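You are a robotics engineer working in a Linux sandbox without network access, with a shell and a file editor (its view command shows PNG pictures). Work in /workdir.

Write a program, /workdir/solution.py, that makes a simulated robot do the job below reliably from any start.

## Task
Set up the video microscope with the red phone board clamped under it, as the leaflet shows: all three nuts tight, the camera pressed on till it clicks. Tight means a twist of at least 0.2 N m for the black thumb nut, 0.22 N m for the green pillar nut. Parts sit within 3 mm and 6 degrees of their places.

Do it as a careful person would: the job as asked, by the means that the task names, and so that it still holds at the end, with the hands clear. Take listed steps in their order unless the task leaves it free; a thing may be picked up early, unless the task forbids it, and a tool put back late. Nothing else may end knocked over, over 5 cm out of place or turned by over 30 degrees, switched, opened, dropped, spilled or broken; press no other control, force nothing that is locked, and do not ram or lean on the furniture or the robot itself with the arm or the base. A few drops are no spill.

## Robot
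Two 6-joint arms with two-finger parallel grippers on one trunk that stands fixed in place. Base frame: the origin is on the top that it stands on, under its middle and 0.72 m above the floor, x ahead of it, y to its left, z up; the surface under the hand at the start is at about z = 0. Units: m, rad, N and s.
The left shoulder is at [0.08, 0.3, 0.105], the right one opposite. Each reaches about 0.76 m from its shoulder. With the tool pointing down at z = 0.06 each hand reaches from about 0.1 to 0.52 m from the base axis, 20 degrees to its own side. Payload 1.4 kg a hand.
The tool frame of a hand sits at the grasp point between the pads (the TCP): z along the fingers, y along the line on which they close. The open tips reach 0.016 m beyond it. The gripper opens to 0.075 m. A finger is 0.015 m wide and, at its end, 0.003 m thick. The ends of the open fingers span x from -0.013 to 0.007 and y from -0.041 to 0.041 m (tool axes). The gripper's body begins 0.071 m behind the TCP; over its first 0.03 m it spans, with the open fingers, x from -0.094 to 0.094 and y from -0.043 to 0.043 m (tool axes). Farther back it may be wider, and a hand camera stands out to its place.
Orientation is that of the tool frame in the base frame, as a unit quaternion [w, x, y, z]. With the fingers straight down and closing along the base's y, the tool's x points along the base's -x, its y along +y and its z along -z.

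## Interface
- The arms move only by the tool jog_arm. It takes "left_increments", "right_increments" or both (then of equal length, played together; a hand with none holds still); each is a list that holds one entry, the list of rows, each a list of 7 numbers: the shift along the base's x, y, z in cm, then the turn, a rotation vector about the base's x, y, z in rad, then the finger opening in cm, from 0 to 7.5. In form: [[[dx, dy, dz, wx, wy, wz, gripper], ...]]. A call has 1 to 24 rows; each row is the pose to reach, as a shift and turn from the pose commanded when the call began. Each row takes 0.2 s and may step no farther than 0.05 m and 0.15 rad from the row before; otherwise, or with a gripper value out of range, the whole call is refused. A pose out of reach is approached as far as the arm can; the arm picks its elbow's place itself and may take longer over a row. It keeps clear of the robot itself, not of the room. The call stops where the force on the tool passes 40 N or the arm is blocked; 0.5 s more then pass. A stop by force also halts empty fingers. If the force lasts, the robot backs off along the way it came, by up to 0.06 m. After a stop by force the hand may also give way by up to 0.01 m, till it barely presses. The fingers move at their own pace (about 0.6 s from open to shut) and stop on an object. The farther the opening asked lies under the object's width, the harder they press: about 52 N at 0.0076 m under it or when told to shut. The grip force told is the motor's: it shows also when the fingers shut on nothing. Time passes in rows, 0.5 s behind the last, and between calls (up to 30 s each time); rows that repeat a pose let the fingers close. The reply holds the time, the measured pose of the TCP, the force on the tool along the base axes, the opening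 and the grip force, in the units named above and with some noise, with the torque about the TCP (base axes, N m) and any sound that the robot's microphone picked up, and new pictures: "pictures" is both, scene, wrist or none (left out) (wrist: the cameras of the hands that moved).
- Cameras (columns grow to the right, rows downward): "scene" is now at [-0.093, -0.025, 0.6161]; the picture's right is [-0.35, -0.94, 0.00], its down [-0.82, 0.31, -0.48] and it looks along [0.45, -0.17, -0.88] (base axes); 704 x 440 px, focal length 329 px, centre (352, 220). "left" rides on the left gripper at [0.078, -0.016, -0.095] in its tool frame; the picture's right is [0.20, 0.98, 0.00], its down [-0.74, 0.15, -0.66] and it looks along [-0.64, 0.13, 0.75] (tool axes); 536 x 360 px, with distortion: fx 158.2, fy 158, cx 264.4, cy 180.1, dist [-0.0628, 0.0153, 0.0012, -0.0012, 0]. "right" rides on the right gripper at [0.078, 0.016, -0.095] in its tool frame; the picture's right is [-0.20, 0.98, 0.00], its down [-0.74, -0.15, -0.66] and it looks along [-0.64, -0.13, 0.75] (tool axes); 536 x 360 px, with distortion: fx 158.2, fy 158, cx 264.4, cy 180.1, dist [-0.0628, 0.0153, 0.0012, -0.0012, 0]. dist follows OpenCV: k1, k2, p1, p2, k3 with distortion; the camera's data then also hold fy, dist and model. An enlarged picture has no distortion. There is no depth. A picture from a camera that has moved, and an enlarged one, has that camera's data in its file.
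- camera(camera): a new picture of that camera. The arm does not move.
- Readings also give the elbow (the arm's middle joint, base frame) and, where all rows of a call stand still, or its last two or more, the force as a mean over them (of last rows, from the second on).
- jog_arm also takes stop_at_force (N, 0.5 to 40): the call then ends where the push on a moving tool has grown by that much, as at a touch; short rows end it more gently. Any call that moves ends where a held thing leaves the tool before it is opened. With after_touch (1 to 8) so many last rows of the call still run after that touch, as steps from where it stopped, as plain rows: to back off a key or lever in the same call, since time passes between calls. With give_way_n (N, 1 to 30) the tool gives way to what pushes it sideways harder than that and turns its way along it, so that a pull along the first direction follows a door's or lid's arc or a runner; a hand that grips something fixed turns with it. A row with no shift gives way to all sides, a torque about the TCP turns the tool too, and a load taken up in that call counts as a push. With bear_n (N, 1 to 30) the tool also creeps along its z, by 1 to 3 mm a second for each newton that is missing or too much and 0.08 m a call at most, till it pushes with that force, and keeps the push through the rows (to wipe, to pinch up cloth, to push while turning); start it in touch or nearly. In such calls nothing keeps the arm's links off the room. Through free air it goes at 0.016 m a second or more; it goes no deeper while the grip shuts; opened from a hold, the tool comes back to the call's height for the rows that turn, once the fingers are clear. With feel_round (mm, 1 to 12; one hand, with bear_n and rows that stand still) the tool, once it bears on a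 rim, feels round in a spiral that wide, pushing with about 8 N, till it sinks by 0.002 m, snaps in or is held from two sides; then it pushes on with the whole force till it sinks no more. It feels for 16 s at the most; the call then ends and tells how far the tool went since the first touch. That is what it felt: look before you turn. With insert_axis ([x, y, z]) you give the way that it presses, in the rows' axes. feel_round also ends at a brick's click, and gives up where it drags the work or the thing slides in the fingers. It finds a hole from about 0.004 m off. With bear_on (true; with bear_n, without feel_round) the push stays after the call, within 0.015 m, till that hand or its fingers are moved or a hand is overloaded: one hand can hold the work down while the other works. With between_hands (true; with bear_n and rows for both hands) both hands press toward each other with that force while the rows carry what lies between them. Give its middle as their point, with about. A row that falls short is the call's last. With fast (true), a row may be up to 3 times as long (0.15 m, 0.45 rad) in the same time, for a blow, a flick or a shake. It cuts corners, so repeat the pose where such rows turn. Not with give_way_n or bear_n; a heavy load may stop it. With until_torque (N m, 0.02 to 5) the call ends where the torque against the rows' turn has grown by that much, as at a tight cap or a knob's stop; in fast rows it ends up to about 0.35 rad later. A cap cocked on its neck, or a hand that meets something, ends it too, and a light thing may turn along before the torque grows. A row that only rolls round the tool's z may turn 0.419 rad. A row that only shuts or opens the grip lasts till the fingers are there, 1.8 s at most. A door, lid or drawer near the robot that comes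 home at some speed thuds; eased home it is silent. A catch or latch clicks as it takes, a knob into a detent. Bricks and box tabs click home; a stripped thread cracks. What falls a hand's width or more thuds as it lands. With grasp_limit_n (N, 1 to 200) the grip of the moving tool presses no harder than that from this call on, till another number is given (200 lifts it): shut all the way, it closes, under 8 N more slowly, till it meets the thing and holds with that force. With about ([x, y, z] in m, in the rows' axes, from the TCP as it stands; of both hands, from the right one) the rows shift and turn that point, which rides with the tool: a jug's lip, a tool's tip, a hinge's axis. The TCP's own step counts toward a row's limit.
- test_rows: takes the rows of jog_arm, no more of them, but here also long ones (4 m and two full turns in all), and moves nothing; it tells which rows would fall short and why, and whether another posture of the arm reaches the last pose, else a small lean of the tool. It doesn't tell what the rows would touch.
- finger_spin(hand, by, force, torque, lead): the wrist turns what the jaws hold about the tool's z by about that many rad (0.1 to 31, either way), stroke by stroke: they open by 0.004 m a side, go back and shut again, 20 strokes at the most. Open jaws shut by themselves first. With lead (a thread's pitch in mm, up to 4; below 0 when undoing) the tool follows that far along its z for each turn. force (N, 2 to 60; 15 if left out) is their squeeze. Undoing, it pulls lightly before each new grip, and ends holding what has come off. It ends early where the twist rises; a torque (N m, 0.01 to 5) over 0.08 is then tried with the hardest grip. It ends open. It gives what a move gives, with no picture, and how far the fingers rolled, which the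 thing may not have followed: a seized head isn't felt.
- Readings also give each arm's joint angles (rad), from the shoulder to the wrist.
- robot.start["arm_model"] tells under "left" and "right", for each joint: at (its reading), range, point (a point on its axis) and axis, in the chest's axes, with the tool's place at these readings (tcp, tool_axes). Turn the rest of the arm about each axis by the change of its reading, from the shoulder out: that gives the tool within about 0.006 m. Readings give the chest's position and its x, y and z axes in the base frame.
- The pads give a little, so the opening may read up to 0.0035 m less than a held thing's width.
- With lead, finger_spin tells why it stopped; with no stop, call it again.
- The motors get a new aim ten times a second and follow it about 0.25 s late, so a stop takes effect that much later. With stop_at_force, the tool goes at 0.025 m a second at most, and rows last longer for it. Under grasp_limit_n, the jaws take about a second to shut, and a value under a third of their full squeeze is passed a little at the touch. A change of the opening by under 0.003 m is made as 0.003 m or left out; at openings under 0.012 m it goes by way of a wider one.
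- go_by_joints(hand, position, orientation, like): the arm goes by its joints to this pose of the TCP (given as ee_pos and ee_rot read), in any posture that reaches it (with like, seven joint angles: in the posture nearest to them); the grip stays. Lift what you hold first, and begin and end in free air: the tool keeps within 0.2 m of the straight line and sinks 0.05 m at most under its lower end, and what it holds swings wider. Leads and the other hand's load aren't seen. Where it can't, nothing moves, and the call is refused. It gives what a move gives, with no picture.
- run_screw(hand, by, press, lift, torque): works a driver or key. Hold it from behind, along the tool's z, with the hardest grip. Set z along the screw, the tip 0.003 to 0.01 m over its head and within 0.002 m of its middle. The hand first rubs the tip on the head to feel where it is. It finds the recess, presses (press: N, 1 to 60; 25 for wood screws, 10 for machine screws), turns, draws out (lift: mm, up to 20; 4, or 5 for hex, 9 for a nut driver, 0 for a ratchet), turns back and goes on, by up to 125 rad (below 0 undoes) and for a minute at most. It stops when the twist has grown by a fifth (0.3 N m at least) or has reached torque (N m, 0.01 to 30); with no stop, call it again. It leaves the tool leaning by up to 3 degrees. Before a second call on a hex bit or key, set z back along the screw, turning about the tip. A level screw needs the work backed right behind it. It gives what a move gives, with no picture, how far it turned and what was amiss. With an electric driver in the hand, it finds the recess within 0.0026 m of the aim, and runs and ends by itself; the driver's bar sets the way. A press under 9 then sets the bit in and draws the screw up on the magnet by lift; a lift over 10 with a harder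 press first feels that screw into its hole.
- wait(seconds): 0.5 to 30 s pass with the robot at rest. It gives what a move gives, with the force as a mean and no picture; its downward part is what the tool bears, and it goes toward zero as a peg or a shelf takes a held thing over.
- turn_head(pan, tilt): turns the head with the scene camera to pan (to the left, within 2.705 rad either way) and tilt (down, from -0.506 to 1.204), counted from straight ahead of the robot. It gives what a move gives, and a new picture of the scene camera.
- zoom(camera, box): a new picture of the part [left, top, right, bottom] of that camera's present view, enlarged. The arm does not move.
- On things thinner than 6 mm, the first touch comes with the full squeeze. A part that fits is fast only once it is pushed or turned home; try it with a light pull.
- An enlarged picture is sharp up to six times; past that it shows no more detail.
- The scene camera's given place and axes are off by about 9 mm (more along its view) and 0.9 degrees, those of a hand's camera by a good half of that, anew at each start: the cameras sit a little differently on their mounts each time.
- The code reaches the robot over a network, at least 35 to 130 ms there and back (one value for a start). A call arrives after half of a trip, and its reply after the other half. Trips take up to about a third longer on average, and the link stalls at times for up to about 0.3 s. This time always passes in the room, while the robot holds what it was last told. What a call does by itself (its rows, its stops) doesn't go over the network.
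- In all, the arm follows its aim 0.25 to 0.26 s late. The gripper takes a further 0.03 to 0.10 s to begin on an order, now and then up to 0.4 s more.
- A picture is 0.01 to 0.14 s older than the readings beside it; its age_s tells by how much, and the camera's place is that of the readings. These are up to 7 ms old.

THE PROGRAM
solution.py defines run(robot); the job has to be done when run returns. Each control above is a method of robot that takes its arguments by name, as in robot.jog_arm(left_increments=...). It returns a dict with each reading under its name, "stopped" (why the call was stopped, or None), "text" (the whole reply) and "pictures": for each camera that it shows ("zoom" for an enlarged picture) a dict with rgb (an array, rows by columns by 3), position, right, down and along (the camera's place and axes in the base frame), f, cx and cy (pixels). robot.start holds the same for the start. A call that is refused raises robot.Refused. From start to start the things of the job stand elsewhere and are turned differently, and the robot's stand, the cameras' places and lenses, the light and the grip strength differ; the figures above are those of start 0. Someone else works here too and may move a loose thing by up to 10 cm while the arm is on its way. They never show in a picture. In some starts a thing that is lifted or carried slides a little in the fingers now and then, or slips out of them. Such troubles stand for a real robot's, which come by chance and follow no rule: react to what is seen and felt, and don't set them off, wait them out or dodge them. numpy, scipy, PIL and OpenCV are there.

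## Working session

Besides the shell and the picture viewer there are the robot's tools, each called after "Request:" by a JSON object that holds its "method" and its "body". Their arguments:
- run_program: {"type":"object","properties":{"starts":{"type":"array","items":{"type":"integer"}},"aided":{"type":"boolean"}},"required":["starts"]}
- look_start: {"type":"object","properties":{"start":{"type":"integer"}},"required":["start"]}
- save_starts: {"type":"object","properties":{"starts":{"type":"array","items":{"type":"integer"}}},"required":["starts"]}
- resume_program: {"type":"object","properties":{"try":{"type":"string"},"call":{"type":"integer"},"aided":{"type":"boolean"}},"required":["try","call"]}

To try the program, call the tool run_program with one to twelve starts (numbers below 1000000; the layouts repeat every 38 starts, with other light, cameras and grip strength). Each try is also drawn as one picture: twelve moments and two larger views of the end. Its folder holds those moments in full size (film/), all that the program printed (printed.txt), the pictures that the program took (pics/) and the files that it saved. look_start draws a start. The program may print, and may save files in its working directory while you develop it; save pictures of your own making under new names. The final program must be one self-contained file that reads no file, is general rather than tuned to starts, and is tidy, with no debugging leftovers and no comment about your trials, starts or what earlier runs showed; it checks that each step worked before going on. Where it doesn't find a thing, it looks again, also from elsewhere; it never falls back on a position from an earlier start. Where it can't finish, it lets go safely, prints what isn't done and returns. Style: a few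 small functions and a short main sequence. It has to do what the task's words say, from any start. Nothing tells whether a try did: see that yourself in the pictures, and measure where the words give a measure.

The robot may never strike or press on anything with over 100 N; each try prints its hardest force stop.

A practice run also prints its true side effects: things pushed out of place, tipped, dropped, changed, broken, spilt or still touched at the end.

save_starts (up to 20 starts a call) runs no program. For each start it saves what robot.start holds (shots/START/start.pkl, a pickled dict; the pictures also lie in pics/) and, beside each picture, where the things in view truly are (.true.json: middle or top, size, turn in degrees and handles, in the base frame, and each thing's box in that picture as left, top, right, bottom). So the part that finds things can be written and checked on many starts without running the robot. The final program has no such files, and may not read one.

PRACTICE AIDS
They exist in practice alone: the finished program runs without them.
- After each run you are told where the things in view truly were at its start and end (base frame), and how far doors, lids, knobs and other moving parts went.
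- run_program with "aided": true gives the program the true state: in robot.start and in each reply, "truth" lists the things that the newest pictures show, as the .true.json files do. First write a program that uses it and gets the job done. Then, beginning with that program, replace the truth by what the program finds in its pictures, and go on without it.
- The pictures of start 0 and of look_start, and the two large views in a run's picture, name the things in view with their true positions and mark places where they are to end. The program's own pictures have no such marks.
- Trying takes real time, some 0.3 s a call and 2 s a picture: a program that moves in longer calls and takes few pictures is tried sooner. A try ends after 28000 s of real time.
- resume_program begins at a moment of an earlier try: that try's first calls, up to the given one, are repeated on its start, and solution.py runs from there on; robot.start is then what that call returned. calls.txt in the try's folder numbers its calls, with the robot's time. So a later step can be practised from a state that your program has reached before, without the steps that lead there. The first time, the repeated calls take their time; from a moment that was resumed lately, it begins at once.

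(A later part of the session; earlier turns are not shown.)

```bash
cd /workdir; awk -F'[][ ]' '$2>=420 && $2<=540' runs/058_start85/dbg.txt | cut -c1-260 | head -150
```

```text
[420 846s]   grip (34.2,) width 33.9 squeeze 0.1
[422 848s] see#305 l stand: ok sc 0.95 n 511 moved (-0.0 0.3 -0.3 | -0.0 0.0 0.1) sd (1.0 0.7 0.6 | 0.2 0.2 0.2) px/mm 1.8
[423 848s] see#306 s stand: ok sc 0.91 n 560 moved (0.1 -0.1 -0.1 | -0.0 0.1 -0.0) sd (0.2 0.2 0.3 | 0.2 0.2 0.2) px/mm 1.5
[424 848s] see#307 r stand: ok sc 0.96 n 312 moved (-0.8 0.7 -0.4 | 0.1 0.3 -0.1) sd (3.2 2.3 2.0 | 0.5 0.6 0.5) px/mm 1.0
[424 848s] see#308 r right thumb nut: ok sc 0.84 n 41 moved (-0.2 0.0 -0.3 | -1.3 0.0 -0.0) sd (0.7 0.8 1.2 | 1.2 1.2 1.2) px/mm 1.2
[425 848s] see#309 l stand: ok sc 0.95 n 512 moved (0.0 -0.0 0.0 | -0.1 -0.0 0.0) sd (0.2 0.2 0.3 | 0.2 0.2 0.2) px/mm 1.8
[425 848s] see#310 l right thumb nut: ok sc 0.80 n 52 moved (0.2 -0.2 0.0 | 0.5 -0.6 -0.1) sd (0.4 0.6 0.5 | 0.6 0.6 1.2) px/mm 1.4
[426 848s] see#311 s stand: ok sc 0.92 n 566 moved (0.1 -0.0 -0.1 | -0.0 0.1 -0.0) sd (0.2 0.2 0.3 | 0.2 0.2 0.2) px/mm 1.5
[426 848s] see#312 s right thumb nut: ok sc 0.87 n 62 moved (0.2 -0.2 0.1 | -0.4 0.7 0.1) sd (0.3 0.3 0.3 | 0.4 0.5 1.1) px/mm 1.4
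[426 848s] RESULT right thumb nut True (0.0 -0.3 -0.0 | -1.4 -0.1 -0.1)
[426 848s] CHECKPOINT 6 426
[426 848s] ===== long spacer left pinch 0 tilt -10 drop 0 sweep 0 cost 1.2 STOPOVER [230.  90.] from [ 69. 163.  -0.] cpu 9 LEAN 0.00 j3 0.000
[430 868s]   grip (43,) width 42.9 squeeze 0.1
[432 872s] see#313 l long spacer: ok sc 0.92 n 212 moved (-0.4 1.4 -0.8 | 0.4 0.2 -0.1) sd (2.4 3.3 1.3 | 0.6 0.5 1.3) px/mm 3.2
[433 875s]   settle l 1 calls, miss (1.5 3.8 -0.2 | -0.2 0.0 0.1) F [-0.3  0.1  0. ] sag 
[434 875s] see#314 l long spacer: ok sc 0.93 n 233 moved (0.1 0.8 0.1 | 0.3 0.1 0.2) sd (1.2 1.2 0.8 | 0.3 0.3 1.2) px/mm 4.1
[435 876s] TEXT jog_arm ["left hand out of reach, approached as far as the arm can: row 1 (row 1: the arm would meet the robot's body; short by 0.005 m and 0.0 rad)"]
[436 877s] TROUBLE a pose was out of reach; trying again in ['fetch', 'settle', 'settle', 'glide', 'send', 'send']
[436 877s] ===== long spacer left pinch 0 tilt 0 drop 0 sweep 0 cost 1.6 STOPOVER [230.  90.] from [ 69. 163.  -0.] cpu 9 LEAN 0.00 j3 -0.004
[441 900s] see#315 l long spacer: ok sc 1.00 n 221 moved (-3.1 -0.3 -0.7 | 0.3 0.4 0.1) sd (2.5 3.3 1.4 | 0.6 0.5 1.4) px/mm 3.1
[442 901s] TEXT jog_arm ["left hand out of reach, approached as far as the arm can: row 2 (row 2: the arm would meet the robot's body; short by 0.007 m and 0.0 rad)"]
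[443 902s] TROUBLE a pose was out of reach; trying again in ['fetch', 'settle', 'settle', 'glide', 'send', 'send']
[443 902s] ===== long spacer left pinch 1 tilt -10 drop 0 sweep 0 cost 1.3 STOPOVER [230.  90.] from [ 68. 162.  -0.] cpu 7 LEAN 0.00 j3 -0.002
[448 923s] see#316 l long spacer: ok sc 0.97 n 216 moved (-0.4 1.6 -0.7 | 0.5 -0.3 0.0) sd (2.4 3.1 1.2 | 0.6 0.5 1.4) px/mm 3.2
[449 924s] TEXT jog_arm ["left hand out of reach, approached as far as the arm can: row 2 (row 2: the arm would meet the robot's body; short by 0.006 m and 0.0 rad)"]
[450 926s] TROUBLE a pose was out of reach; trying again in ['fetch', 'settle', 'settle', 'glide', 'send', 'send']
[450 926s] ===== long spacer left pinch 0 tilt 10 drop 0 sweep 0 cost 1.6 STOPOVER [230.  90.] from [ 68. 162.  -0.] cpu 9 LEAN 0.00 j3 -0.003
[455 948s] see#317 l long spacer: ok sc 0.97 n 225 moved (-0.1 0.9 -1.1 | 0.6 -0.2 0.5) sd (2.4 3.3 1.5 | 0.6 0.5 1.4) px/mm 3.0
[456 949s] TEXT jog_arm ["left hand out of reach, approached as far as the arm can: row 2 (row 2: the arm would meet the robot's body; short by 0.008 m and 0.0 rad)"]
[457 951s] TROUBLE a pose was out of reach; trying again in ['fetch', 'settle', 'settle', 'glide', 'send', 'send']
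[457 951s] ===== long spacer left pinch 1 tilt -10 drop 0 sweep 0 cost 1.8 STOPOVER [230.  90.] from [ 67. 161.  -0.] cpu 10 LEAN 0.00 j3 -0.003
[462 976s] see#318 l long spacer: ok sc 0.89 n 215 moved (0.7 3.6 -0.8 | 0.7 -0.6 -0.3) sd (2.4 3.1 1.2 | 0.6 0.5 1.4) px/mm 3.1
[463 977s] TEXT jog_arm ["left hand out of reach, approached as far as the arm can: row 2 (row 2: the arm would meet the robot's body; short by 0.01 m and 0.017 rad)"]
[464 978s] TROUBLE a pose was out of reach; trying again in ['fetch', 'settle', 'settle', 'glide', 'send', 'send']
[464 978s] ===== long spacer left pinch 0 tilt 10 drop 0 sweep 0 cost 2.2 STOPOVER [230.  90.] from [ 66. 161.  -0.] cpu 12 LEAN 0.00 j3 -0.005
[469 1004s] see#319 l long spacer: ok sc 0.95 n 229 moved (0.8 0.5 -0.9 | -0.1 0.3 -0.8) sd (2.4 3.3 1.5 | 0.6 0.5 1.4) px/mm 3.0
[470 1005s] TEXT jog_arm ["left hand out of reach, approached as far as the arm can: row 2 (row 2: the arm would meet the robot's body; short by 0.009 m and 0.0 rad)"]
[471 1006s] TROUBLE a pose was out of reach; trying again in ['fetch', 'settle', 'settle', 'glide', 'send', 'send']
[471 1006s] ===== long spacer left pinch 0 tilt -10 drop 0 sweep 0 cost 2.5 STOPOVER [230.  90.] from [ 67. 162.  -0.] cpu 9 LEAN 0.00 j3 0.000
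[475 1027s] see#320 l long spacer: ok sc 0.93 n 209 moved (-0.4 1.9 -0.0 | 0.4 -0.3 0.2) sd (2.5 3.2 1.2 | 0.6 0.5 1.4) px/mm 3.2
[476 1028s] TEXT jog_arm ["left hand out of reach, approached as far as the arm can: row 4 (row 4: the arm would meet the robot's body; short by 0.004 m and 0.035 rad)"]
[477 1030s] TROUBLE a pose was out of reach; trying again in ['fetch', 'settle', 'settle', 'glide', 'send', 'send']
[477 1030s] ===== long spacer left pinch 1 tilt -10 drop 0 sweep 0 cost 2.5 STOPOVER [230.  90.] from [ 67. 162.  -0.] cpu 8 LEAN 0.00 j3 -0.005
[483 1053s] see#321 l long spacer: ok sc 0.97 n 216 moved (0.2 0.8 -0.2 | 0.3 -0.2 0.1) sd (2.4 3.0 1.2 | 0.6 0.5 1.4) px/mm 3.2
[484 1054s] TEXT jog_arm ["left hand out of reach, approached as far as the arm can: row 2 (row 2: the arm would meet the robot's body; short by 0.007 m and 0.0 rad)"]
[485 1056s] TROUBLE a pose was out of reach; trying again in ['fetch', 'settle', 'settle', 'glide', 'send', 'send']
[485 1056s] ===== long spacer left pinch 0 tilt 10 drop 0 sweep 0 cost 2.8 STOPOVER [230.  90.] from [ 66. 162.  -0.] cpu 10 LEAN 0.00 j3 -0.003
[490 1080s] see#322 l long spacer: ok sc 0.96 n 228 moved (1.0 0.3 -0.9 | -0.0 0.2 -0.3) sd (2.4 3.3 1.5 | 0.6 0.5 1.4) px/mm 3.0
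[491 1081s] TEXT jog_arm ["left hand out of reach, approached as far as the arm can: row 2 (row 2: the arm would meet the robot's body; short by 0.009 m and 0.0 rad)"]
[492 1082s] TROUBLE a pose was out of reach; trying again in ['fetch', 'settle', 'settle', 'glide', 'send', 'send']
[492 1082s] ===== long spacer left pinch 1 tilt 10s-26 drop 0 sweep 0 cost 3.0 STOPOVER [230.  90.] from [ 67. 162.  -0.] cpu 10 LEAN 0.00 j3 -0.001
[496 1101s]   grip (65.5,) width 66.0 squeeze 0.1
[497 1107s] TEXT jog_arm ["left hand out of reach, approached as far as the arm can: row 24 (row 24: the arm would meet the robot's body; short by 0.007 m and 0.017 rad)"]
[498 1108s] TROUBLE The left arm was held up: a pose was out of reach in ['swing', 'swing', 'send', 'send']
[499 1110s] TEXT jog_arm ["left hand out of reach, approached as far as the arm can: row 2 (row 2: the arm would meet the robot's body; short by 0.006 m and 0.017 rad)"]
[500 1111s] TROUBLE The left arm was held up: a pose was out of reach in ['swing', 'swing', 'send', 'send']
[501 1112s] TEXT jog_arm ["left hand out of reach, approached as far as the arm can: row 2 (row 2: the arm would meet the robot's body; short by 0.007 m and 0.017 rad)"]
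[502 1114s] TROUBLE The left arm was held up: a pose was out of reach in ['swing', 'swing', 'send', 'send']
[502 1114s] TROUBLE the left arm does not get through; trying again in ['fetch', 'travel', 'swing']
[502 1114s] ===== long spacer left pinch 0 tilt -10 drop 0 sweep 0 cost 3.1 STOPOVER [230.  90.] from [ 67. 162.  -0.] cpu 11 LEAN 0.00 j3 -0.002
[506 1134s]   grip (43,) width 42.9 squeeze 0.1
[509 1141s] see#323 l long spacer: ok sc 0.92 n 209 moved (-0.3 0.7 0.2 | 0.2 -0.3 0.2) sd (2.5 3.2 1.2 | 0.6 0.5 1.4) px/mm 3.2
[510 1143s]   settle l 1 calls, miss (1.0 0.5 2.5 | 0.0 0.0 -0.5) F [ 1.5  0.4 -0.3] sag 
[511 1143s] see#324 l long spacer: ok sc 0.99 n 228 moved (-0.2 0.6 0.0 | 0.2 0.1 0.2) sd (1.2 1.2 0.7 | 0.3 0.3 1.2) px/mm 4.1
[512 1144s] TEXT jog_arm ["left hand out of reach, approached as far as the arm can: row 1 (row 1: the arm would meet the robot's body; short by 0.007 m and 0.0 rad)"]
[513 1146s] TROUBLE a pose was out of reach; trying again in ['fetch', 'settle', 'settle', 'glide', 'send', 'send']
[513 1146s] ===== long spacer left pinch 0 tilt 10 drop 0 sweep 0 cost 3.4 STOPOVER [230.  90.] from [ 66. 162.  -0.] cpu 11 LEAN 0.00 j3 -0.004
[518 1170s] see#325 l long spacer: ok sc 0.95 n 229 moved (0.9 -0.4 -0.5 | 0.1 -0.0 0.3) sd (2.4 3.3 1.4 | 0.6 0.5 1.4) px/mm 3.0
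[519 1171s] TEXT jog_arm ["left hand out of reach, approached as far as the arm can: row 2 (row 2: the arm would meet the robot's body; short by 0.008 m and 0.0 rad)"]
[520 1172s] TROUBLE a pose was out of reach; trying again in ['fetch', 'settle', 'settle', 'glide', 'send', 'send']
[520 1172s] ===== long spacer left pinch 1 tilt -10 drop 0 sweep 0 cost 3.1 STOPOVER [230.  90.] from [ 67. 161.  -0.] cpu 10 LEAN 0.00 j3 -0.001
[525 1195s] see#326 l long spacer: ok sc 0.97 n 216 moved (0.4 1.7 -0.3 | 0.4 -0.4 -0.1) sd (2.3 3.0 1.2 | 0.6 0.5 1.4) px/mm 3.2
[526 1196s] TEXT jog_arm ["left hand out of reach, approached as far as the arm can: row 1 (row 1: the arm would meet the robot's body; short by 0.005 m and 0.0 rad)"]
[527 1198s] TROUBLE a pose was out of reach; trying again in ['fetch', 'settle', 'settle', 'glide', 'send', 'send']
[527 1198s] ===== long spacer left pinch 1 tilt -30s-14 drop 0 sweep 0 cost 3.6 STOPOVER [230.  90.] from [ 66. 161.  -0.] cpu 10 LEAN 0.00 j3 -0.004
[532 1218s]   grip (55.5,) width 55.9 squeeze 0.0
[535 1225s] see#327 l long spacer: ok sc 0.49 n 168 moved (-2.3 -2.1 1.5 | -0.3 0.3 0.5) sd (2.3 2.9 1.4 | 0.6 0.5 1.4) px/mm 3.6
[536 1228s]   settle l 1 calls, miss (0.1 0.2 -0.2 | -0.0 0.1 -0.1) F [ 0.6 -0.3 -0.2] sag 
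[537 1228s] see#328 l long spacer: NO sc 0.41 n 190 moved (-0.1 -0.3 -0.1 | -0.1 -0.0 -0.4) sd (1.2 1.2 0.7 | 0.4 0.4 1.2) px/mm 4.9
[537 1228s] TROUBLE the long spacer is not where it was; trying again in ['fetch', 'make_sure']
[537 1228s] TROUBLE the long spacer could not be put in its place
[537 1228s] FAILED Traceback (most recent call last):
```

```bash
cd /workdir; cat dev/src/70_plan.py | head -230
```

```text
# ---------------------------------------------------------------- choosing a hand and a grasp

TILTS = np.radians([-60, -50, -40, -30, -20, -10, 0, 10, 20, 30, 40, 45, 50, 53, 56, 58, 62, 70])
PAD = np.array([(x, 0, z) for x in np.linspace(-7, 7, 8) for z in np.linspace(-8, TIP, 17)])
DIRECTIONS = unit(np.array([v for v in product(range(-10, 11), repeat=3) if max(map(abs, v)) == 10]))
STANDOFF = 32.0                                   # how far the hand stays back before and after a grasp


@dataclass(frozen=True)
class Pinch:
    """Where a part can be held: between faces that far apart across a level direction, with the tips down to low."""
    width: float
    low: float
    high: float
    across: float = 0.0
    at: tuple = (0.0, 0.0)
    cost: float = 0.0
    squeeze: float = FULL_SQUEEZE

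    def tool(self, side, tilt):
        """The tool's pose in the part's frame; its fingers lean by tilt about the line on which they close.

        The hand's camera hangs lower than the tips of fingers that lean far, so these take the part higher up.
        """
        R = rz(self.across + side * PI / 2) @ ry(PI - tilt)
        pad, low = PAD @ R.T, max(self.low, min(135 * (tilt - 0.9), self.high - 6))
        bottom = pad[:, 2].min()
        middle = pad[pad[:, 2] - bottom < self.high - low].mean(0)
        return pose((self.at[0] - middle[0], self.at[1] - middle[1], low - bottom), R)

    def lying(self, lie):
        """The pinch on the same spot of a part that lies so, in the table's axes; if it lies on one of the faces, on top and bottom."""
        across, (x, y, z) = lie[:3, :3] @ rz(self.across)[:, 0], apply(lie, (*self.at, (self.low + self.high) / 2))
        if lie[2, 2] > 0.7:
            yield self
        elif abs(across[2]) < 0.1:
            low, high = (z - 8, z + 2) if lie[2, 2] > -0.7 else (lie[2, 3] - self.high + 1, lie[2, 3] - self.low)
            yield replace(self, low=max(low, 0.6), high=high, across=math.atan2(across[1], across[0]), at=(x, y))
        elif abs(across[2]) > 0.99:
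            (x, y, _), top = apply(lie, (*self.at, self.high / 2)), z + self.width / 2
            yield replace(self, width=self.high, low=top - 10, high=top, across=math.atan2(lie[1, 2], lie[0, 2]), at=(x, y))


@dataclass
class Seat:
    """Where a part belongs on a host.

    The part meets its guide entry mm higher, fits it closely from snug mm and may be let go below let_go mm.
    A nut meets its thread at thread mm and needs that twist in N m. A short guide lets the part lean by give rad.
    """
    host: Thing
    local: np.ndarray
    entry: float
    snug: float
    let_go: float = 0.0
    thread: float = 0.0
    twist: float = 0.0
    click: bool = False
    give: float = 0.0

    @property
    def T(self):
        return self.host.T @ self.local

    def allow_for_play(self):
        """A host that sits on a long guide itself may have rocked on it."""
        if self.host.shape not in (STAND, CRADLE):
            self.host.loosen(spread((0.15, 0.15, 0.5), 0.015))


class Part(Thing):
    def __init__(self, belief, name, shape, symmetry, pinches, seat, rest=0.0):
        super().__init__(belief, name, shape, symmetry, rest)
        self.pinches, self.seat, self.loose = pinches, seat, bool(seat.twist or seat.click)
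        self.failed, self.origin, self.in_reach = [], None, False

    @property
    def miss(self):
        """Its offset from its seat."""
        return self.T[:3, 3] - self.seat.T[:3, 3]

    @property
    def near_seat(self):
        return (self.seat.host.seated or self.seat.host.shape is STAND) and norm(self.miss[:2]) < 12 and self.miss[2] > -6 and self.upright

    @property
    def engaged(self):
        """Whether it is well on its guide."""
        return self.near_seat and self.miss[2] < self.seat.snug - 3.2

    @property
    def home(self):
        """Whether it is on its seat; what lies between low guides must not ride on them."""
        miss, leniency = gap(self.seat.T, self.T), 0.4 * len(self.failed)
        if self.seat.snug > 6:
            return self.found and norm(miss[:3]) < 2.5 + leniency and norm(miss[3:]) < 0.08 + leniency / 30
        rise = (self.corners - apply(self.seat.T, self.shape.corners))[:, 2].max()
        return self.found and norm(miss[:3]) < 2.5 and norm(miss[3:]) < 0.08 and rise < 1.3 + leniency


@dataclass
class Plan:
    """One move of a part, from where it lies to its seat or to a stopover."""
    part: Part
    arm: Arm
    pinch: Pinch
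    grasp: np.ndarray                             # the tool's pose in the part's frame
    cost: float
    skew: float = 0.0                             # by how much the closing fingers have to turn the part
    plumb: tuple = (0, 0, 1)                      # about this axis of its own
    pick_turn: np.ndarray = None                  # which of the part's like sides faces the hand, where it lies
    seat_turn: np.ndarray = None                  # and on its seat
    drop: float = 0.0                             # how far above the seat the hand has to let go
    sweep: float = 0.0                            # how far it can turn a nut clockwise from there
    stopover: np.ndarray = None                   # where on the table the part is to go instead
    lean: float = 0.0                             # how far from upright it has to be let go there
    up: tuple = (0, 0, 1)                         # with this direction of its own upward

    @property
    def approach(self):
        """The tool's pose in the part's frame before the fingers close."""
        pivot = pose(apply(self.grasp, (0, 0, 6)))
        return pivot @ pose(R=rot(np.multiply(self.skew, self.plumb))) @ inv(pivot) @ self.grasp

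    @property
    def opening(self):
        return min(self.pinch.width + 13 + 50 * abs(self.skew), WIDE_OPEN)

    @property
    def goal(self):
        return self.part.seat.T @ self.seat_turn

    @property
    def leaning(self):
        """The pose, in its upright frame, of the part as it leans on its lowest corner."""
        corners = self.part.shape.corners
        foot = corners[np.argmin(corners @ self.up)]
        return pose(foot * (1, 1, 0), rot(self.lean * unit(np.cross(self.up, UP)))) @ pose(-foot)

    @property
    def retreat(self):
        """How far the hand has to draw back after letting go."""
        return STANDOFF + self.part.shape.radius * (self.lean > 0)

    @property
    def hand(self):
        """The middles, in the part's frame, and the radii of balls round the open hand."""
        balls = hand_balls(round(self.opening), -16 * SIDE[self.arm.hand])
        return apply(self.grasp, balls[:, :3]), padded(balls[:, 3])

    @property
    def fits(self):
        """Whether the open hand keeps clear of the part itself."""
        middles, radii = self.hand
        return (self.part.shape.distance(middles) > radii).all()

    def headroom(self, ups):
        """How far the open hand stays over the table when the part touches it with that direction of its own upward."""
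        middles, radii = self.hand
        return (np.inner(ups, middles) - radii).min(-1) + 7 - np.inner(ups, self.part.shape.corners).min(-1)

    def like(self, other):
        return self.arm is other.arm and self.pinch == other.pinch and norm(gap(self.grasp, other.grasp)[3:]) < 0.2


def strain(bench, arm, poses, opening, without=()):
    """A cost for taking the tool through these poses; infinite if it can't be done."""
    path = [arm.solve(T) for T in poses]
    if any(q is None for q in path):
        return np.inf
    room = bench.clearance(arm, [arm.joints(lifted(T, 2.0)) if T[2, 3] < 60 else q for T, q in zip(poses, path)], opening, without=without).min()
    leeway, stretch = min(arm.leeway(q) for q in path), min(q[2] for q in path)
    if room < bench.least_room:
        return np.inf
    cramp = max(0, 1 - room / 6) + max(0, 1 - leeway / 0.15) + max(0, 0.9 - stretch) + 6 * max(0, 0.6 - stretch)
    return cramp + 0.2 * abs(path[0][4]) + 0.05 * abs(path[0][5])


def in_sight(arm, q, points, bodies):
    """Which of the points these bodies do not hide from the hand's camera at those joint angles."""
    eye = (arm.tool(q) @ arm.camera.local)[:3, 3]
    return cast(bodies, eye, unit(points - eye))[0] > np.linalg.norm(points - eye, axis=1) - 1


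def hidden(bench, plan, q, T):
    """Whether other things hide most of the part, at that pose, from the hand's camera at those joint angles."""
    return in_sight(plan.arm, q, apply(T, plan.part.shape.sketch), bench.scene(plan.part)).mean() < 0.45


def pick_cost(bench, plan, T, without=(), retreat=STANDOFF):
    """A cost for taking the part from that pose, or for setting it down there."""
    arm, tool = plan.arm, T @ plan.approach
    if arm.solve(tool) is None:
        return np.inf
    poses = [backed(tool, back) for back in np.arange(0, retreat + 1, STANDOFF / 2)] + [arm.raised(tool, STANDOFF)]
    cost = strain(bench, arm, poses, plan.opening, without)
    return cost + 2.0 * (cost < np.inf and hidden(bench, plan, arm.joints(backed(tool, STANDOFF)), T))


def seat_cost(bench, plan, T):
    """A cost for setting the part down at T from above, and the height at which it has to be let go."""
    seat, tool, opening = plan.part.seat, lifted(T @ plan.grasp, max(-plan.pinch.low, 0)), plan.pinch.width + 8
    if plan.arm.solve(lifted(tool, seat.snug + 4)) is None:
        return np.inf, 0.0
    hover = [plan.arm.eased(lifted(tool, height), T[:3, 3] + UP * height) for height in (seat.entry + 6, seat.entry + 14)]
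    entering = strain(bench, plan.arm, [lifted(tool, seat.snug + 4), *hover], opening, [plan.part])
    for drop in np.arange(0, seat.let_go + 0.1, 12) if entering < np.inf else ():
        low = lifted(tool, drop)
        back = plan.arm.scope(low, STANDOFF) if seat.give else STANDOFF
        cost = strain(bench, plan.arm, [low, backed(low, back), lifted(tool, (drop + seat.entry) / 2)], opening, [plan.part])
        if cost < np.inf:
            return max(entering, cost) + 0.012 * drop + 0.03 * (STANDOFF - back), drop
    return np.inf, 0.0


def cheapest(plans):
    return sorted((plan for plan in plans if plan.cost < np.inf), key=lambda plan: plan.cost)


def grasps(bench, part, lie=np.eye(4)):
    """Ways to hold the part as it lies; straight down is liked best, and what went wrong before less."""
    upright, pinches = lie[2, 2] > 0.7, [lying for pinch in part.pinches for lying in pinch.lying(lie)]
    frame, sides = (np.eye(4), (1, -1)[:1 + part.symmetry % 2]) if upright else (inv(lie), (1, -1))
    plans = [Plan(part, arm, pinch, frame @ pinch.tool(side, tilt), pinch.cost + (0.5 * tilt if tilt > 0 else -2 * tilt))
             for arm, pinch, side, tilt in product(bench.arms, pinches, sides, TILTS)]
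    return cheapest(replace(plan, cost=plan.cost + 0.6 * sum(map(plan.like, part.failed))) for plan in plans if plan.fits)


def seatings(bench, part):
    """All ways to hold the part that let a hand set it on its seat."""
```

```bash
cd /workdir; cat dev/src/70_plan.py | tail -n +231
```

```text
    plans, turns = grasps(bench, part), part.turns()
    turns += [pose(5 * UP, ry(-times * part.seat.give)) @ pose(-5 * UP) for times in (1, 1.5, 2) if part.seat.give]
    for plan in plans:
        costs, drops = np.array([seat_cost(bench, plan, part.seat.T @ turn) for turn in turns]).T
        costs += [0.5 * (math.acos(turn[2, 2]) / (part.seat.give or 1)) ** 2 for turn in turns]
        best, cost = costs.argmin(), costs.min()
        if part.seat.twist:
            cost, best, steps = min((costs[np.arange(k - n, k + 1)].mean() + 4 / n, k, n) for k in range(ROUND) for n in range(2, 9))
            plan.sweep = steps * 2 * PI / ROUND
        plan.seat_turn, plan.drop = turns[best], drops[best]
        plan.cost += cost
    return cheapest(plans)


def picks(bench, plans, count=1, without=()):
    """The best few of these plans for their part as it lies."""
    best = []
    for plan in plans:
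        if len(best) == count and plan.cost > best[-1].cost:
            break
        part, ways = plan.part, []
        turns = part.turns()
        if part.reversible and not part.upright:
            turns += [pose((0, 0, part.shape.hi[2]), ry(PI)) @ turn for turn in turns]
        for skew in (0, 0.25, -0.25, 0.45, -0.45)[:1 if part.symmetry == ROUND and part.upright else 3 if part.rest else 5]:
            if not ways:
                skewed = [replace(plan, skew=skew, plumb=(part.T @ turn)[2, :3], pick_turn=turn, cost=plan.cost + 6 * abs(skew)) for turn in turns]
                ways = cheapest(replace(way, cost=way.cost + pick_cost(bench, way, part.T @ way.pick_turn, without)) for way in skewed)
        best = cheapest(best + ways[:1])[:count]
    return best


@contextmanager
def foreseen(bench, part):
    """The bench as it will be when the part's turn has come."""
    earlier = {other: (other.parent, other.local, other.found) for other in bench.parts[:bench.parts.index(part)] if not other.seated}
    for other in earlier:
        other.parent, other.local, other.found = other.seat.host, other.seat.local, True
    yield
    for other, state in earlier.items():
        other.parent, other.local, other.found = state


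def free_spots(bench, part, lie=np.eye(4)):
    """Poses for the part, lying so, on open table, the handiest first."""
    grid = np.stack(np.meshgrid(np.arange(0, 640, 10), np.arange(-600, 600, 10), 10.0, indexing='ij'), -1).reshape(-1, 3)
    fixed = bench.scene(part) + [(FOOT_ZONE, arm.foot) for arm in bench.arms] + [MAST]
    room = np.min([bench.clutter.distance(grid)] + [shape.distance(apply(inv(T), grid)) for shape, T in fixed], 0).reshape(64, 120)
    places, spots = grid[(np.abs(grid[:, 0] - 320) < 200) & (np.abs(grid[:, 1]) < 480)] * (1, 1, 0), []
    for turn in np.arange(0, 2 * PI / (part.symmetry if abs(lie[2, 2]) > 0.7 else 1) - 0.01, PI / 6):
        T = pose(R=rz(turn)) @ pose(-apply(lie, part.shape.middle) * (1, 1, 0)) @ lie
        cells = np.round((places[:, None] + apply(T, part.shape.sketch) - grid[0]) / 10).astype(int)
        least = room[cells[..., 0], cells[..., 1]].min(1)
        merit = np.where(least > 17, np.minimum(least, 50) - 0.06 * np.linalg.norm(places - (280, 0, 0), axis=1), -np.inf)
        for _ in range(16):
            best = merit.argmax()
            spots.append((merit[best], pose(places[best]) @ T))
            merit[np.linalg.norm(places - places[best], axis=1) < 70] = -np.inf
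    return [T for merit, T in sorted(spots, key=lambda spot: -spot[0]) if merit > -np.inf]


def setting_down(bench, plans, T):
    """The best of these plans for setting their part down at T."""
    part = plans[0].part
    ways = [replace(plan, seat_turn=turn @ plan.leaning, stopover=T) for plan in plans for turn in part.turns()[::max(part.symmetry // 8, 1)]]
    costs = [way.cost + pick_cost(bench, replace(way, skew=0), T @ way.seat_turn, [part], way.retreat) for way in ways]
    return replace(ways[np.argmin(costs)], cost=min(costs))


def by_hand(bench, plans):
    return [[plan for plan in plans if plan.arm is arm] for arm in bench.arms]


def holds(bench, part):
    return grasps(bench, part, part.lie(part.T))


def best_stopover(bench, plans, spots, onward, most=np.inf):
    """One of the plans, made to end at the spot from which the onward plans cost least, and less than most."""
    firsts, best = [first for own in by_hand(bench, plans) for first in picks(bench, own, 6)], None
    if not firsts:
        return None
    part = firsts[0].part
    with foreseen(bench, part):
        costs = [min(setting_down(bench, onward, T).cost if onward else 9, 9) + k / len(spots) / 2 for k, T in enumerate(spots)]
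    for k in np.argsort(costs):
        if costs[k] < most and norm(gap(part.T, spots[k]) * (1, 1, 1, 100, 100, 100 / part.symmetry)) > 40:
            first = setting_down(bench, firsts, spots[k])
            if (cost := costs[k] + first.cost * (2 if first.lean else 1 / 3)) < most:
                most, best = cost, first
    return best


def rightings(bench, part, spots):
    """Ways to hold a part that has fallen over, and to let it go at one of these spots as nearly upright as the table allows."""
    plans = []
    for plan in holds(bench, part):
        headroom = plan.headroom(DIRECTIONS)
        for up in {tuple(max(DIRECTIONS[headroom > margin], key=UP.dot, default=-UP)) for margin in (6.5, 16)}:
            lean = math.acos(up[2])
            plans.append(replace(plan, up=up, lean=lean, cost=plan.cost / 2 + 3 * lean + bench.chance.uniform(0, 0.4)))
    return [plan for plan in cheapest(plans)[:150] if any(setting_down(bench, [plan], T).cost < np.inf for T in spots[:36])]


def stopover(bench, part, most=np.inf):
    """A plan to stand the part in a place from which it can be seated for less than most, or else in any handy place.

    A part that has fallen over and lies badly for standing it up is first laid down turned another way.
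    """
    spots = free_spots(bench, part)
    with foreseen(bench, part):
        onward = [plan for own in by_hand(bench, [plan for plan in seatings(bench, part) if plan.headroom(UP) > 0]) for plan in own[:4]]
    if part.upright:
        return best_stopover(bench, holds(bench, part), spots, onward, most)
    plans = rightings(bench, part, spots)
    best = best_stopover(bench, plans, spots, onward, most)
    if not plans or most < np.inf or best and best.lean < plans[0].lean + 0.3:
        return best
    onward = [replace(plan, up=UP, lean=0, cost=plan.cost - plans[0].cost) for plan in plans[:8]]
    return best_stopover(bench, holds(bench, part), free_spots(bench, part, part.lie(part.T)), onward, 4 if best else np.inf) or best


def hindrances(bench, part):
    """The fewest loose parts that have to go before a hand can get at this one."""
    others = [other for other in bench.parts if other.found and not other.seated and other is not part and other.shape is not BOARD]
    others = sorted((other for other in others if norm(other.middle - part.middle) < 300), key=lambda other: -other.shape.radius)
    for other in list(others):
        if picks(bench, holds(bench, part), without=[o for o in others if o is not other]):
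            others.remove(other)
    return others if picks(bench, holds(bench, part), without=others) else []


def way_out(bench, part, depth=2):
    """A plan to move the part aside or, if it is hemmed in, one that is in its way."""
    plan = None if part.shape is BOARD and part.upright else stopover(bench, part)
    for other in hindrances(bench, part) if depth and not plan else ():
        plan = plan or way_out(bench, other, depth - 1)
    return plan


def shut_in(bench, part):
    """Whether the part will be much harder to get at when its turn has come than it is now."""
    now = picks(bench, holds(bench, part))
    with foreseen(bench, part):
        then = picks(bench, holds(bench, part))
    return bool(now) and (not then or then[0].cost > now[0].cost + 0.6)


def next_move(bench, part):
    """A plan that gets the part onto its seat or nearer to that, or None."""
    plans = seatings(bench, part)
    if plans and part.loose and part.engaged:
        return replace(plans[0], pick_turn=pose(R=rz(yaw_of(plans[0].goal) - yaw_of(part.T))))
    for direct in picks(bench, plans, without=[part.seat.host] * (part.shape is BOARD)):
        awkward = direct.cost > plans[0].cost + 1.6 and part.shape is not BOARD
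        return awkward and stopover(bench, part, direct.cost - 1.0) or direct
    return plans and way_out(bench, part)


def choose(bench, part):
    """The next move for this part, with less room to spare if need be. What the bracket would shut in is moved before it."""
    bench.least_room = LEAST_ROOMS[0]
    for later in bench.parts[bench.parts.index(part) + 1:] if part.shape is BRACKET else ():
        if later.found and not later.in_reach:
            later.in_reach = True
            if shut_in(bench, later) and (plan := stopover(bench, later)):
                return plan
    for bench.least_room in LEAST_ROOMS:
        if plan := next_move(bench, part):
            return plan
    raise Hopeless(f'no hand can take the {part.name} to its place')


def add_kit(bench):
    """Enters the parts, in the order of the leaflet."""
    def part(name, shape, symmetry, pinches, host, place, entry, snug=None, turn=0.0, rest=0.0, **fastening):
        seat = Seat(host, pose(place, rz(turn)), entry, snug or entry, **fastening)
        return bench.add(Part(bench.belief, name, shape, symmetry, pinches, seat, rest))

    def on_pillar(name, shape, symmetry, pinches, z, give=0.0):
        return part(name, shape, symmetry, pinches, stand, (PILLAR_X, 0, z), PILLAR_TOP - z, 173 - z, let_go=max(155 - z, 0), give=give)

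    def by_ring(width, high):
        return [Pinch(width, 2, high, across, (-PILLAR_X, 0), 1.2) for across in np.radians([45, 67, 90, 113, 135])]

    stand = bench.stand
    cradle = part('teal cradle', CRADLE, 2, [Pinch(56, 0.6, 5, 0, (0, y), abs(y) / 18, 12) for y in (0, 32, -32)], stand, (0, 0, 16.5), 4.5)
    part('red phone board', BOARD, 1, [Pinch(40, -3.2, 1.7)], cradle, (0, 0, 5), 2, rest=8)
    sides = ('left', STUD_Y, 0), ('right', -STUD_Y, PI)
    for side, y, turn in sides:
        part(f'{side} gold clamp', CLAMP, 1, [Pinch(20, 1, 8), Pinch(49, 2, 8, PI / 2, (0, -0.5), 0.3)], stand, (0, y, 22.6), STUD_TOP - 22.6, turn=turn)
    for side, y, _ in sides:
        part(f'{side} thumb nut', THUMB_NUT, ROUND, [Pinch(26.2, 5, 15)], stand, (0, y, 30.4), 13.2, thread=6.5, twist=0.2)
    on_pillar('long spacer', LONG_SPACER, 4, [Pinch(30, 37, 55), Pinch(30, 10, 55)], 16)
    on_pillar('ring lamp', LAMP, 1, [Pinch(30, 4, 22, PI / 2), *by_ring(58, 16)], 71.4)
    on_pillar('orange spacer', SHORT_SPACER, 4, [Pinch(30, 3, 20)], 93.5)
    focus = on_pillar('focus arm', FOCUS_ARM, 1, [Pinch(30, 22, 40, PI / 2, (3, 0)), *by_ring(52, 18)], 113.5)
    by_arm = [Pinch(20.8, 2, 24, 0, (0, -y), y / 120) for y in (45, 85, 110, 132)]
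    bracket = on_pillar('monitor bracket', BRACKET, 1, [Pinch(30, 2, 24), *by_arm], 153.8, 0.04)
    part('washer', WASHER, ROUND, [Pinch(32, 0.4, 5)], stand, (PILLAR_X, 0, 177.8), PILLAR_TOP - 177.8)
    part('green nut', PILLAR_NUT, ROUND, [Pinch(34.2, 5, 15)], stand, (PILLAR_X, 0, 181), 14, thread=8.0, twist=0.22)
    lens = part('zoom lens', LENS, ROUND, [Pinch(44, 44, 66)], focus, (-PILLAR_X, 0, -17), 35)
    part('blue camera', CAMERA, ROUND, [Pinch(44, 8, 36)], lens, (0, 0, 75.5), 10.5, click=True)
    by_faces = [Pinch(14, low, 78, 0, (0, y), (y / 90) ** 2) for low, y in (*product((55, 24), (0, 35, -35)), (23, -43))]
    part('monitor', MONITOR, 1, by_faces, bracket, (0, -84.3, 6), 18, rest=4, let_go=11, give=0.07)
```

```bash
cd /workdir; cat dev/src/50_arm.py
```

```text
# ---------------------------------------------------------------- arms and cameras

# How far the joints may be from their readings: for good, in one posture, and after one move.
JOINT_ERROR = np.array([[15, 15, 18, 35, 35, 50], [4, 4, 5, 7, 7, 7], [1.8, 0.6, 0.6, 1, 1.5, 2]]) / 1000
SWAY = np.diag((3 * JOINT_ERROR[1]) ** 2)                              # and now and then, as after a touch
PARKED = np.array([0.0, -0.7, 1.55, 0.6, 0.0, 0.0])
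STIFFNESS = np.array([80, 80, 80, 10, 10, 10]) * 1000.0                # of the joints, in N mm per rad
SHAKE = 0.011, -0.009, 0.007, -0.005, 0.0035, -0.002, 0, 0
MOST_SAG, WIDE_OPEN, FULL_SQUEEZE = 12.0, 75.0, 200


class Stopped(Trouble):
    """A move ended before its last row."""


class Arm:
    """One arm. Its poses and joint angles are true ones, as far as they are known, not those that it reads."""

    def __init__(self, robot, belief, hand):
        self.robot, self.belief, self.hand = robot, belief, hand
        self.errors, self.slot = np.zeros(18), belief.claim(self, np.diag(JOINT_ERROR.ravel() ** 2))
        self.foot = pose((60, 300 * SIDE[hand], 0))
        self.mount = Frame(belief, None, self.foot, spread(3.5, (0.012, 0.012, 0)))
        self.other, self.held, self.held_width, self.clicked, self.adrift = None, None, 0.0, False, False
        self.read(robot.start)
        self.aim, self.sag, self.opening = self.reading, np.zeros(6), WIDE_OPEN
        self.camera = Camera(robot, belief, hand, self, spread(4.5, 0.006))

    def read(self, reply):
        self.posture = j = reply[self.hand + '_joint angles']
        mirror = -SIDE[self.hand]
        q = np.array([mirror * j[0], j[1], j[3], j[4], mirror * (j[5] - PI / 2), mirror * j[6]])
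        J, miss = jacobian(q)[:3], 1000 * np.array(reply[self.hand + '_ee_pos']) - (self.foot @ fk(q))[:3, 3]
        self.reading = q + J.T @ np.linalg.solve(J @ J.T + np.eye(3) * 200 ** 2, miss)
        self.width = 1000 * reply[self.hand + '_width']
        self.clicked |= any(line.startswith('heard') and ('snap' in line or 'click' in line) for line in reply.get('text', '').split('\n'))

    def tool(self, q):
        return self.mount.T @ fk(q)

    def joints(self, T):
        return ik(inv(self.mount.T) @ T)

    @property
    def offset(self):
        return self.errors.reshape(3, 6).sum(0)

    @property
    def q(self):
        return self.reading + self.offset

    @property
    def T(self):
        return self.tool(self.q)

    @property
    def target(self):
        """Where the joints would come to rest if nothing held them back."""
        return self.aim + self.offset - self.sag

    @property
    def aimed(self):
        return self.tool(self.target)

    def nudge(self, change):
        self.errors = self.errors + change

    def slope(self):
        H = lever(self.T[:3, 3] - self.mount.T[:3, 3]) @ self.mount.slope()
        H[:, self.slot] = np.tile(jacobian(self.q), 3)
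        return H

    def loosen(self, cov):
        self.belief.fade(slice(self.slot.start + 6, self.slot.start + 12), 1.0, cov)

    @property
    def limits(self):
        """The ends of the joints, or of their readings where those come first."""
        return Q_LOW + np.maximum(self.offset, 0), Q_HIGH + np.minimum(self.offset, 0)

    def leeway(self, q):
        low, high = self.limits
        return min((q - low).min(), (high - q).min())

    def nimble(self, q):
        """Whether the arm is well away from its ends, from full stretch, and from having its hand over its own foot."""
        return self.leeway(q) > 0.015 and q[2] > 0.44 and links(q)[3] @ rz(q[0])[:, 0] > 45

    def solve(self, T, margin=0.02):
        q = self.joints(T)
        return q if q is not None and self.leeway(q) > margin and q[2] > 0.45 else None

    def eased(self, T, point):
        """The pose T, leant outward a little about that point if it is too high or too far for the arm."""
        axis = unit(np.cross(UP, apply(T, -HAND) - self.foot[:3, 3]))
        for lean in np.arange(0, 0.17, 0.02):
            leant = pose(point, rot(-lean * axis)) @ pose(-point) @ T
            if (q := self.solve(leant, 0.03)) is not None and q[2] > 0.6:
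                return leant
        return T

    def raised(self, T, height):
        return self.eased(lifted(T, height), T[:3, 3] + UP * height)

    def scope(self, T, distance):
        """How much of that distance the joints let the tool draw back from T."""
        while distance > 0 and self.solve(backed(T, distance)) is None:
            distance -= 4
        return max(distance, 0)

    def take(self, reply):
        """Takes in the readings after a move; the arm that holds still creeps, too."""
        for arm in (self, self.other):
            before = arm.reading
            arm.read(reply)
            move = gap(fk(before), fk(arm.reading))
            kept = np.repeat([1, math.exp(-(norm(move[:3]) / 250) ** 2 - (norm(move[3:]) / 0.7) ** 2), 0], 6)
            arm.errors *= kept
            arm.belief.fade(arm.slot, kept, np.diag(JOINT_ERROR.ravel() ** 2 * (1 - kept ** 2)))

    def send(self, path, **options):
        """Runs through these joint angles, one row each."""
        while path:
            aims, begin = [q - self.offset + self.sag for q in path[:24]], fk(self.aim)
            lead = joint_steps(self.aim, aims[0], 46.0, 0.142)[1:-1]
            aims, path = (lead + aims)[:24], path[24 - len(lead):]
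            rows = [[*map(float, gap(begin, fk(q)) * (0.1, 0.1, 0.1, 1, 1, 1)), self.opening / 10] for q in aims]
            try:
                reply = self.robot.jog_arm(**{self.hand + '_increments': [rows]}, **options)
            except self.robot.Refused as refusal:
                raise Trouble(f'a move was refused: {refusal}') from refusal
            self.take(reply)
            self.aim = aims[-1]
            stop = reply['stopped'] or 'out of reach' in reply['text'] and 'a pose was out of reach'
            if stop:
                self.aim, self.adrift = self.reading, self.adrift or 'torque' not in stop
                self.take(self.robot.wait(seconds=1.0))
            if self.held and not self.opening and self.width < self.held_width - 5:
                lost, self.held = self.held, None
                lost.lose()
                raise Trouble(f'the {lost.name} slipped out of the fingers')
            if stop or 'leant on' in reply['text']:
                raise Stopped(stop or 'the arm touched something')

    def anchor(self):
        """Commands its present aim outright, in free air; after a stop the commanded pose is only roughly known."""
        T, self.adrift = self.foot @ fk(self.aim), False
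        position, orientation = T[:3, 3] / 1000, np.roll(Rotation.from_matrix(T[:3, :3]).as_quat(), 1)
        with suppress(self.robot.Refused):
            self.take(self.robot.go_by_joints(hand=self.hand, position=position.tolist(), orientation=orientation.tolist(), like=list(self.posture)))

    def along(self, T, step=25.0, turn=0.1, start=None):
        """Joint angles on the straight line to T."""
        start = self.aimed if start is None else start
        way = gap(start, T)
        count = int(max(norm(way[:3]) / step, norm(way[3:]) / turn)) + 1
        path = [self.solve(moved(start, way * (k + 1) / count), -0.04) for k in range(count)]
        if any(q is None for q in path):
            raise Trouble('a pose is out of reach')
        return list(np.clip(path, *self.limits))

    def line(self, T, step=25.0, **options):
        self.send(self.along(T, step), **options)

    def swing(self, *stops):
        """Goes straight in joint angles from each stop to the next, slowing down at each."""
        self.sag = np.zeros(6)
        path = [self.target]
        for stop in stops:
            steps = joint_steps(path[-1], stop, 32.0, 0.13)
            path += [(3 * steps[0] + steps[1]) / 4, *steps[1:-1], (steps[-2] + 3 * stop) / 4, stop]
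        self.send(path[1:])

    def glide(self, T):
        """Goes to T and ends with a dying shake, which keeps friction from leaving an error and moves the tool as little as can be."""
        path = self.along(T, 12.0)
        J = jacobian(path[-1])[:3] * np.array([[1], [1], [2]])
        signs = min(product((1, -1), (1.3,), (1.3, -1.3), *[(1, -1)] * 3), key=lambda s: norm(J @ s))
        self.send(path + [path[-1] + size * np.array(signs) for size in SHAKE])

    def settle(self, T, within):
        """Goes to T through free air, and allows from then on for the sag that shows there. Gives how far off it ends."""
        for _ in range(3):
            self.glide(T)
            miss = gap(self.T, T)
            if max(norm(miss[:3] / within), norm(miss[3:]) / (0.01 * np.max(within))) < 1:
                break
            self.sag = self.sag + 0.85 * joint_moves(self.q, miss, 35.0)
            shift = jacobian(self.q) @ self.sag * LEVERAGE
            self.sag /= max(norm(shift) / (MOST_SAG + 0.6 * max(shift[2], 0)), 1)
        return norm(miss[:3])

    def pushing(self, T, point, force):
        """The joint angles to aim at, for the tool to stand at T and push that point straight down with that force."""
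        q = self.along(T, start=T)[0]
        return q - force * (lever(point - T[:3, 3]) @ jacobian(q))[2] / STIFFNESS

    def relax(self):
        """Stops pushing."""
        self.line(self.T, 6.0)

    def grip(self, opening, squeeze=FULL_SQUEEZE):
        self.opening, self.sag = opening, np.zeros(6)
        with suppress(Stopped):
            self.send([self.target] * (3 if squeeze == FULL_SQUEEZE else 8), grasp_limit_n=squeeze)

    def bodies(self, q):
        """The arm at those joint angles, as shapes with their poses; the fingers come first, the foot last."""
        shoulder, elbow, _, root, T = links(q)
        frames = [T, T] + [pose(point, rz(q[0]) @ ry(q[1:k].sum())) for point, k in ((root, 4), (elbow, 3), (shoulder, 2))]
        shapes = fingers(round(self.width), 1.5), PALM, WRIST_MOTOR, FORE_LINK, UPPER_LINK
        return [*zip(shapes, self.mount.T @ frames), (FOOT, self.foot)]

    def spine(self, q):
        """Points along the upper arm, the forearm and the hand at those joint angles."""
        shoulder, elbow, wrist, root, T = links(q)
        return apply(self.foot, np.r_[np.linspace(shoulder, elbow, 5)[:-1], np.linspace(elbow, wrist, 4), np.linspace(root, T[:3, 3], 4)])

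    def balls(self, q, opening):
        """Balls that fill the arm at those joint angles, eight for its forearm and wrist first."""
        _, elbow, wrist, root, T = links(q)
        hand, motor = hand_balls(round(opening), -16 * SIDE[self.hand]), pose(root, rz(q[0]) @ ry(q[1:4].sum()))
        centres = np.r_[np.linspace(elbow, wrist, 6), apply(motor, [(-69, 0, -2), (-64, 0, -20)]), apply(T, hand[:, :3])]
        return np.c_[apply(self.mount.T, centres), np.r_[np.linspace(55, 42, 6), 34, 34, hand[:, 3]]]


class Camera(Frame):
    def __init__(self, robot, belief, name, parent, cov):
        self.robot, self.name, self.lens = robot, name, robot.start['pictures'][name]
        super().__init__(belief, parent, inv(parent.T) @ told_pose(self.lens), cov)
        self.size = np.array(self.lens['rgb'].shape[1::-1])

    def pixels(self, points):
        """Where the points lie in its whole picture."""
        v = apply(inv(self.T), points)
        v = np.clip(v[:, :2] / np.maximum(v[:, 2:], 1.0), -2, 2)
        k1, k2 = self.lens['dist'][:2] if 'dist' in self.lens else (0, 0)
        r2 = dots(v, v)[:, None]
        return v * (1 + k1 * r2 + k2 * r2 ** 2) * self.lens['f'] + (self.lens['cx'], self.lens['cy'])

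    def recall(self, view):
        view.T = self.T

    def face(self, points):
        """Whether any of the points lie in its picture."""
        return (np.abs(self.pixels(points) / self.size - 0.5) < 0.47).all(1).any()

    def enlarge(self, corner, size):
        box = [int(round(v)) for v in (*corner, *(corner + size))]
        return self.robot.zoom(camera=self.name, box=box)['pictures']['zoom']

    def zoom(self, points, margin=8.0):
        """An enlarged picture of the points."""
        pixels = np.clip(self.pixels(points), 0, self.size)
        lo, hi = pixels.min(0), pixels.max(0)
        margin *= self.lens['f'] / norm(np.mean(points, 0) - self.T[:3, 3])
        size = self.size * np.clip(((hi - lo + 2 * margin) / self.size).max(), 1 / 6, 0.8)
        return View(self.enlarge(np.clip((lo + hi - size) / 2, 0, self.size - size), size), self.T)


class Head(Camera):
    """The scene camera; it rides on the pose that the robot tells for it."""

    def __init__(self, robot, belief):
        self.told = told_pose(robot.start['pictures']['scene'])
        super().__init__(robot, belief, 'scene', Frame(belief, None, self.told, spread(0, 0)), spread(8.0, 0.012))

    def turn(self, pan, tilt=1.0):
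        picture = self.robot.turn_head(pan=pan, tilt=tilt)['pictures']['scene']
        self.parent.local = self.told = told_pose(picture)
        self.loosen(spread(0.2, 0.0005))
        return picture

    def mosaic(self, pan, points, times=3):
        """The whole view at that pan, pieced together from enlarged pictures where the points lie."""
        whole = self.turn(pan)
        rgb = cv2.resize(np.ascontiguousarray(whole['rgb']), None, fx=times, fy=times)
        whole = dict(whole, rgb=rgb, **{key: whole[key] * times for key in ('f', 'cx', 'cy')})
        pixels, tile = self.pixels(points), self.size / times
        for cell in np.unique(pixels[((pixels > 0) & (pixels < self.size)).all(1)] // tile, axis=0):
            part = self.enlarge(np.clip(cell * tile - 2, 0, self.size - tile - 4), tile + 4)
            k, (x, y), (width, height) = whole['f'] / part['f'], (cell * self.size).astype(int), self.size
            M = np.c_[np.eye(2) * k, [whole[c] - 0.5 - k * (part[c] - 0.5) - at for c, at in (('cx', x), ('cy', y))]]
            piece, plain = cv2.warpAffine(part['rgb'], M, (width, height), borderMode=cv2.BORDER_REPLICATE), rgb[y:y + height, x:x + width]
            plain[:] = np.minimum(piece * (plain.mean((0, 1)) / piece.mean((0, 1))), 255)
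        return View(whole, self.T)

    def recall(self, view):
        """Takes the head to stand as it did for that view."""
        self.parent.local = view.told
        view.T = self.T

    def face(self, points):
        """Turns to the points, unless they are well in view."""
        self.parent.local, point = self.told, points.mean(0)
        if np.abs(self.pixels(point[None])[0] / self.size - 0.5).max() > 0.33:
            way = point - self.T[:3, 3]
            self.turn(math.atan2(way[1], way[0]), float(np.clip(math.atan2(-way[2], norm(way[:2])), 0.6, 1.15)))
        return True
```

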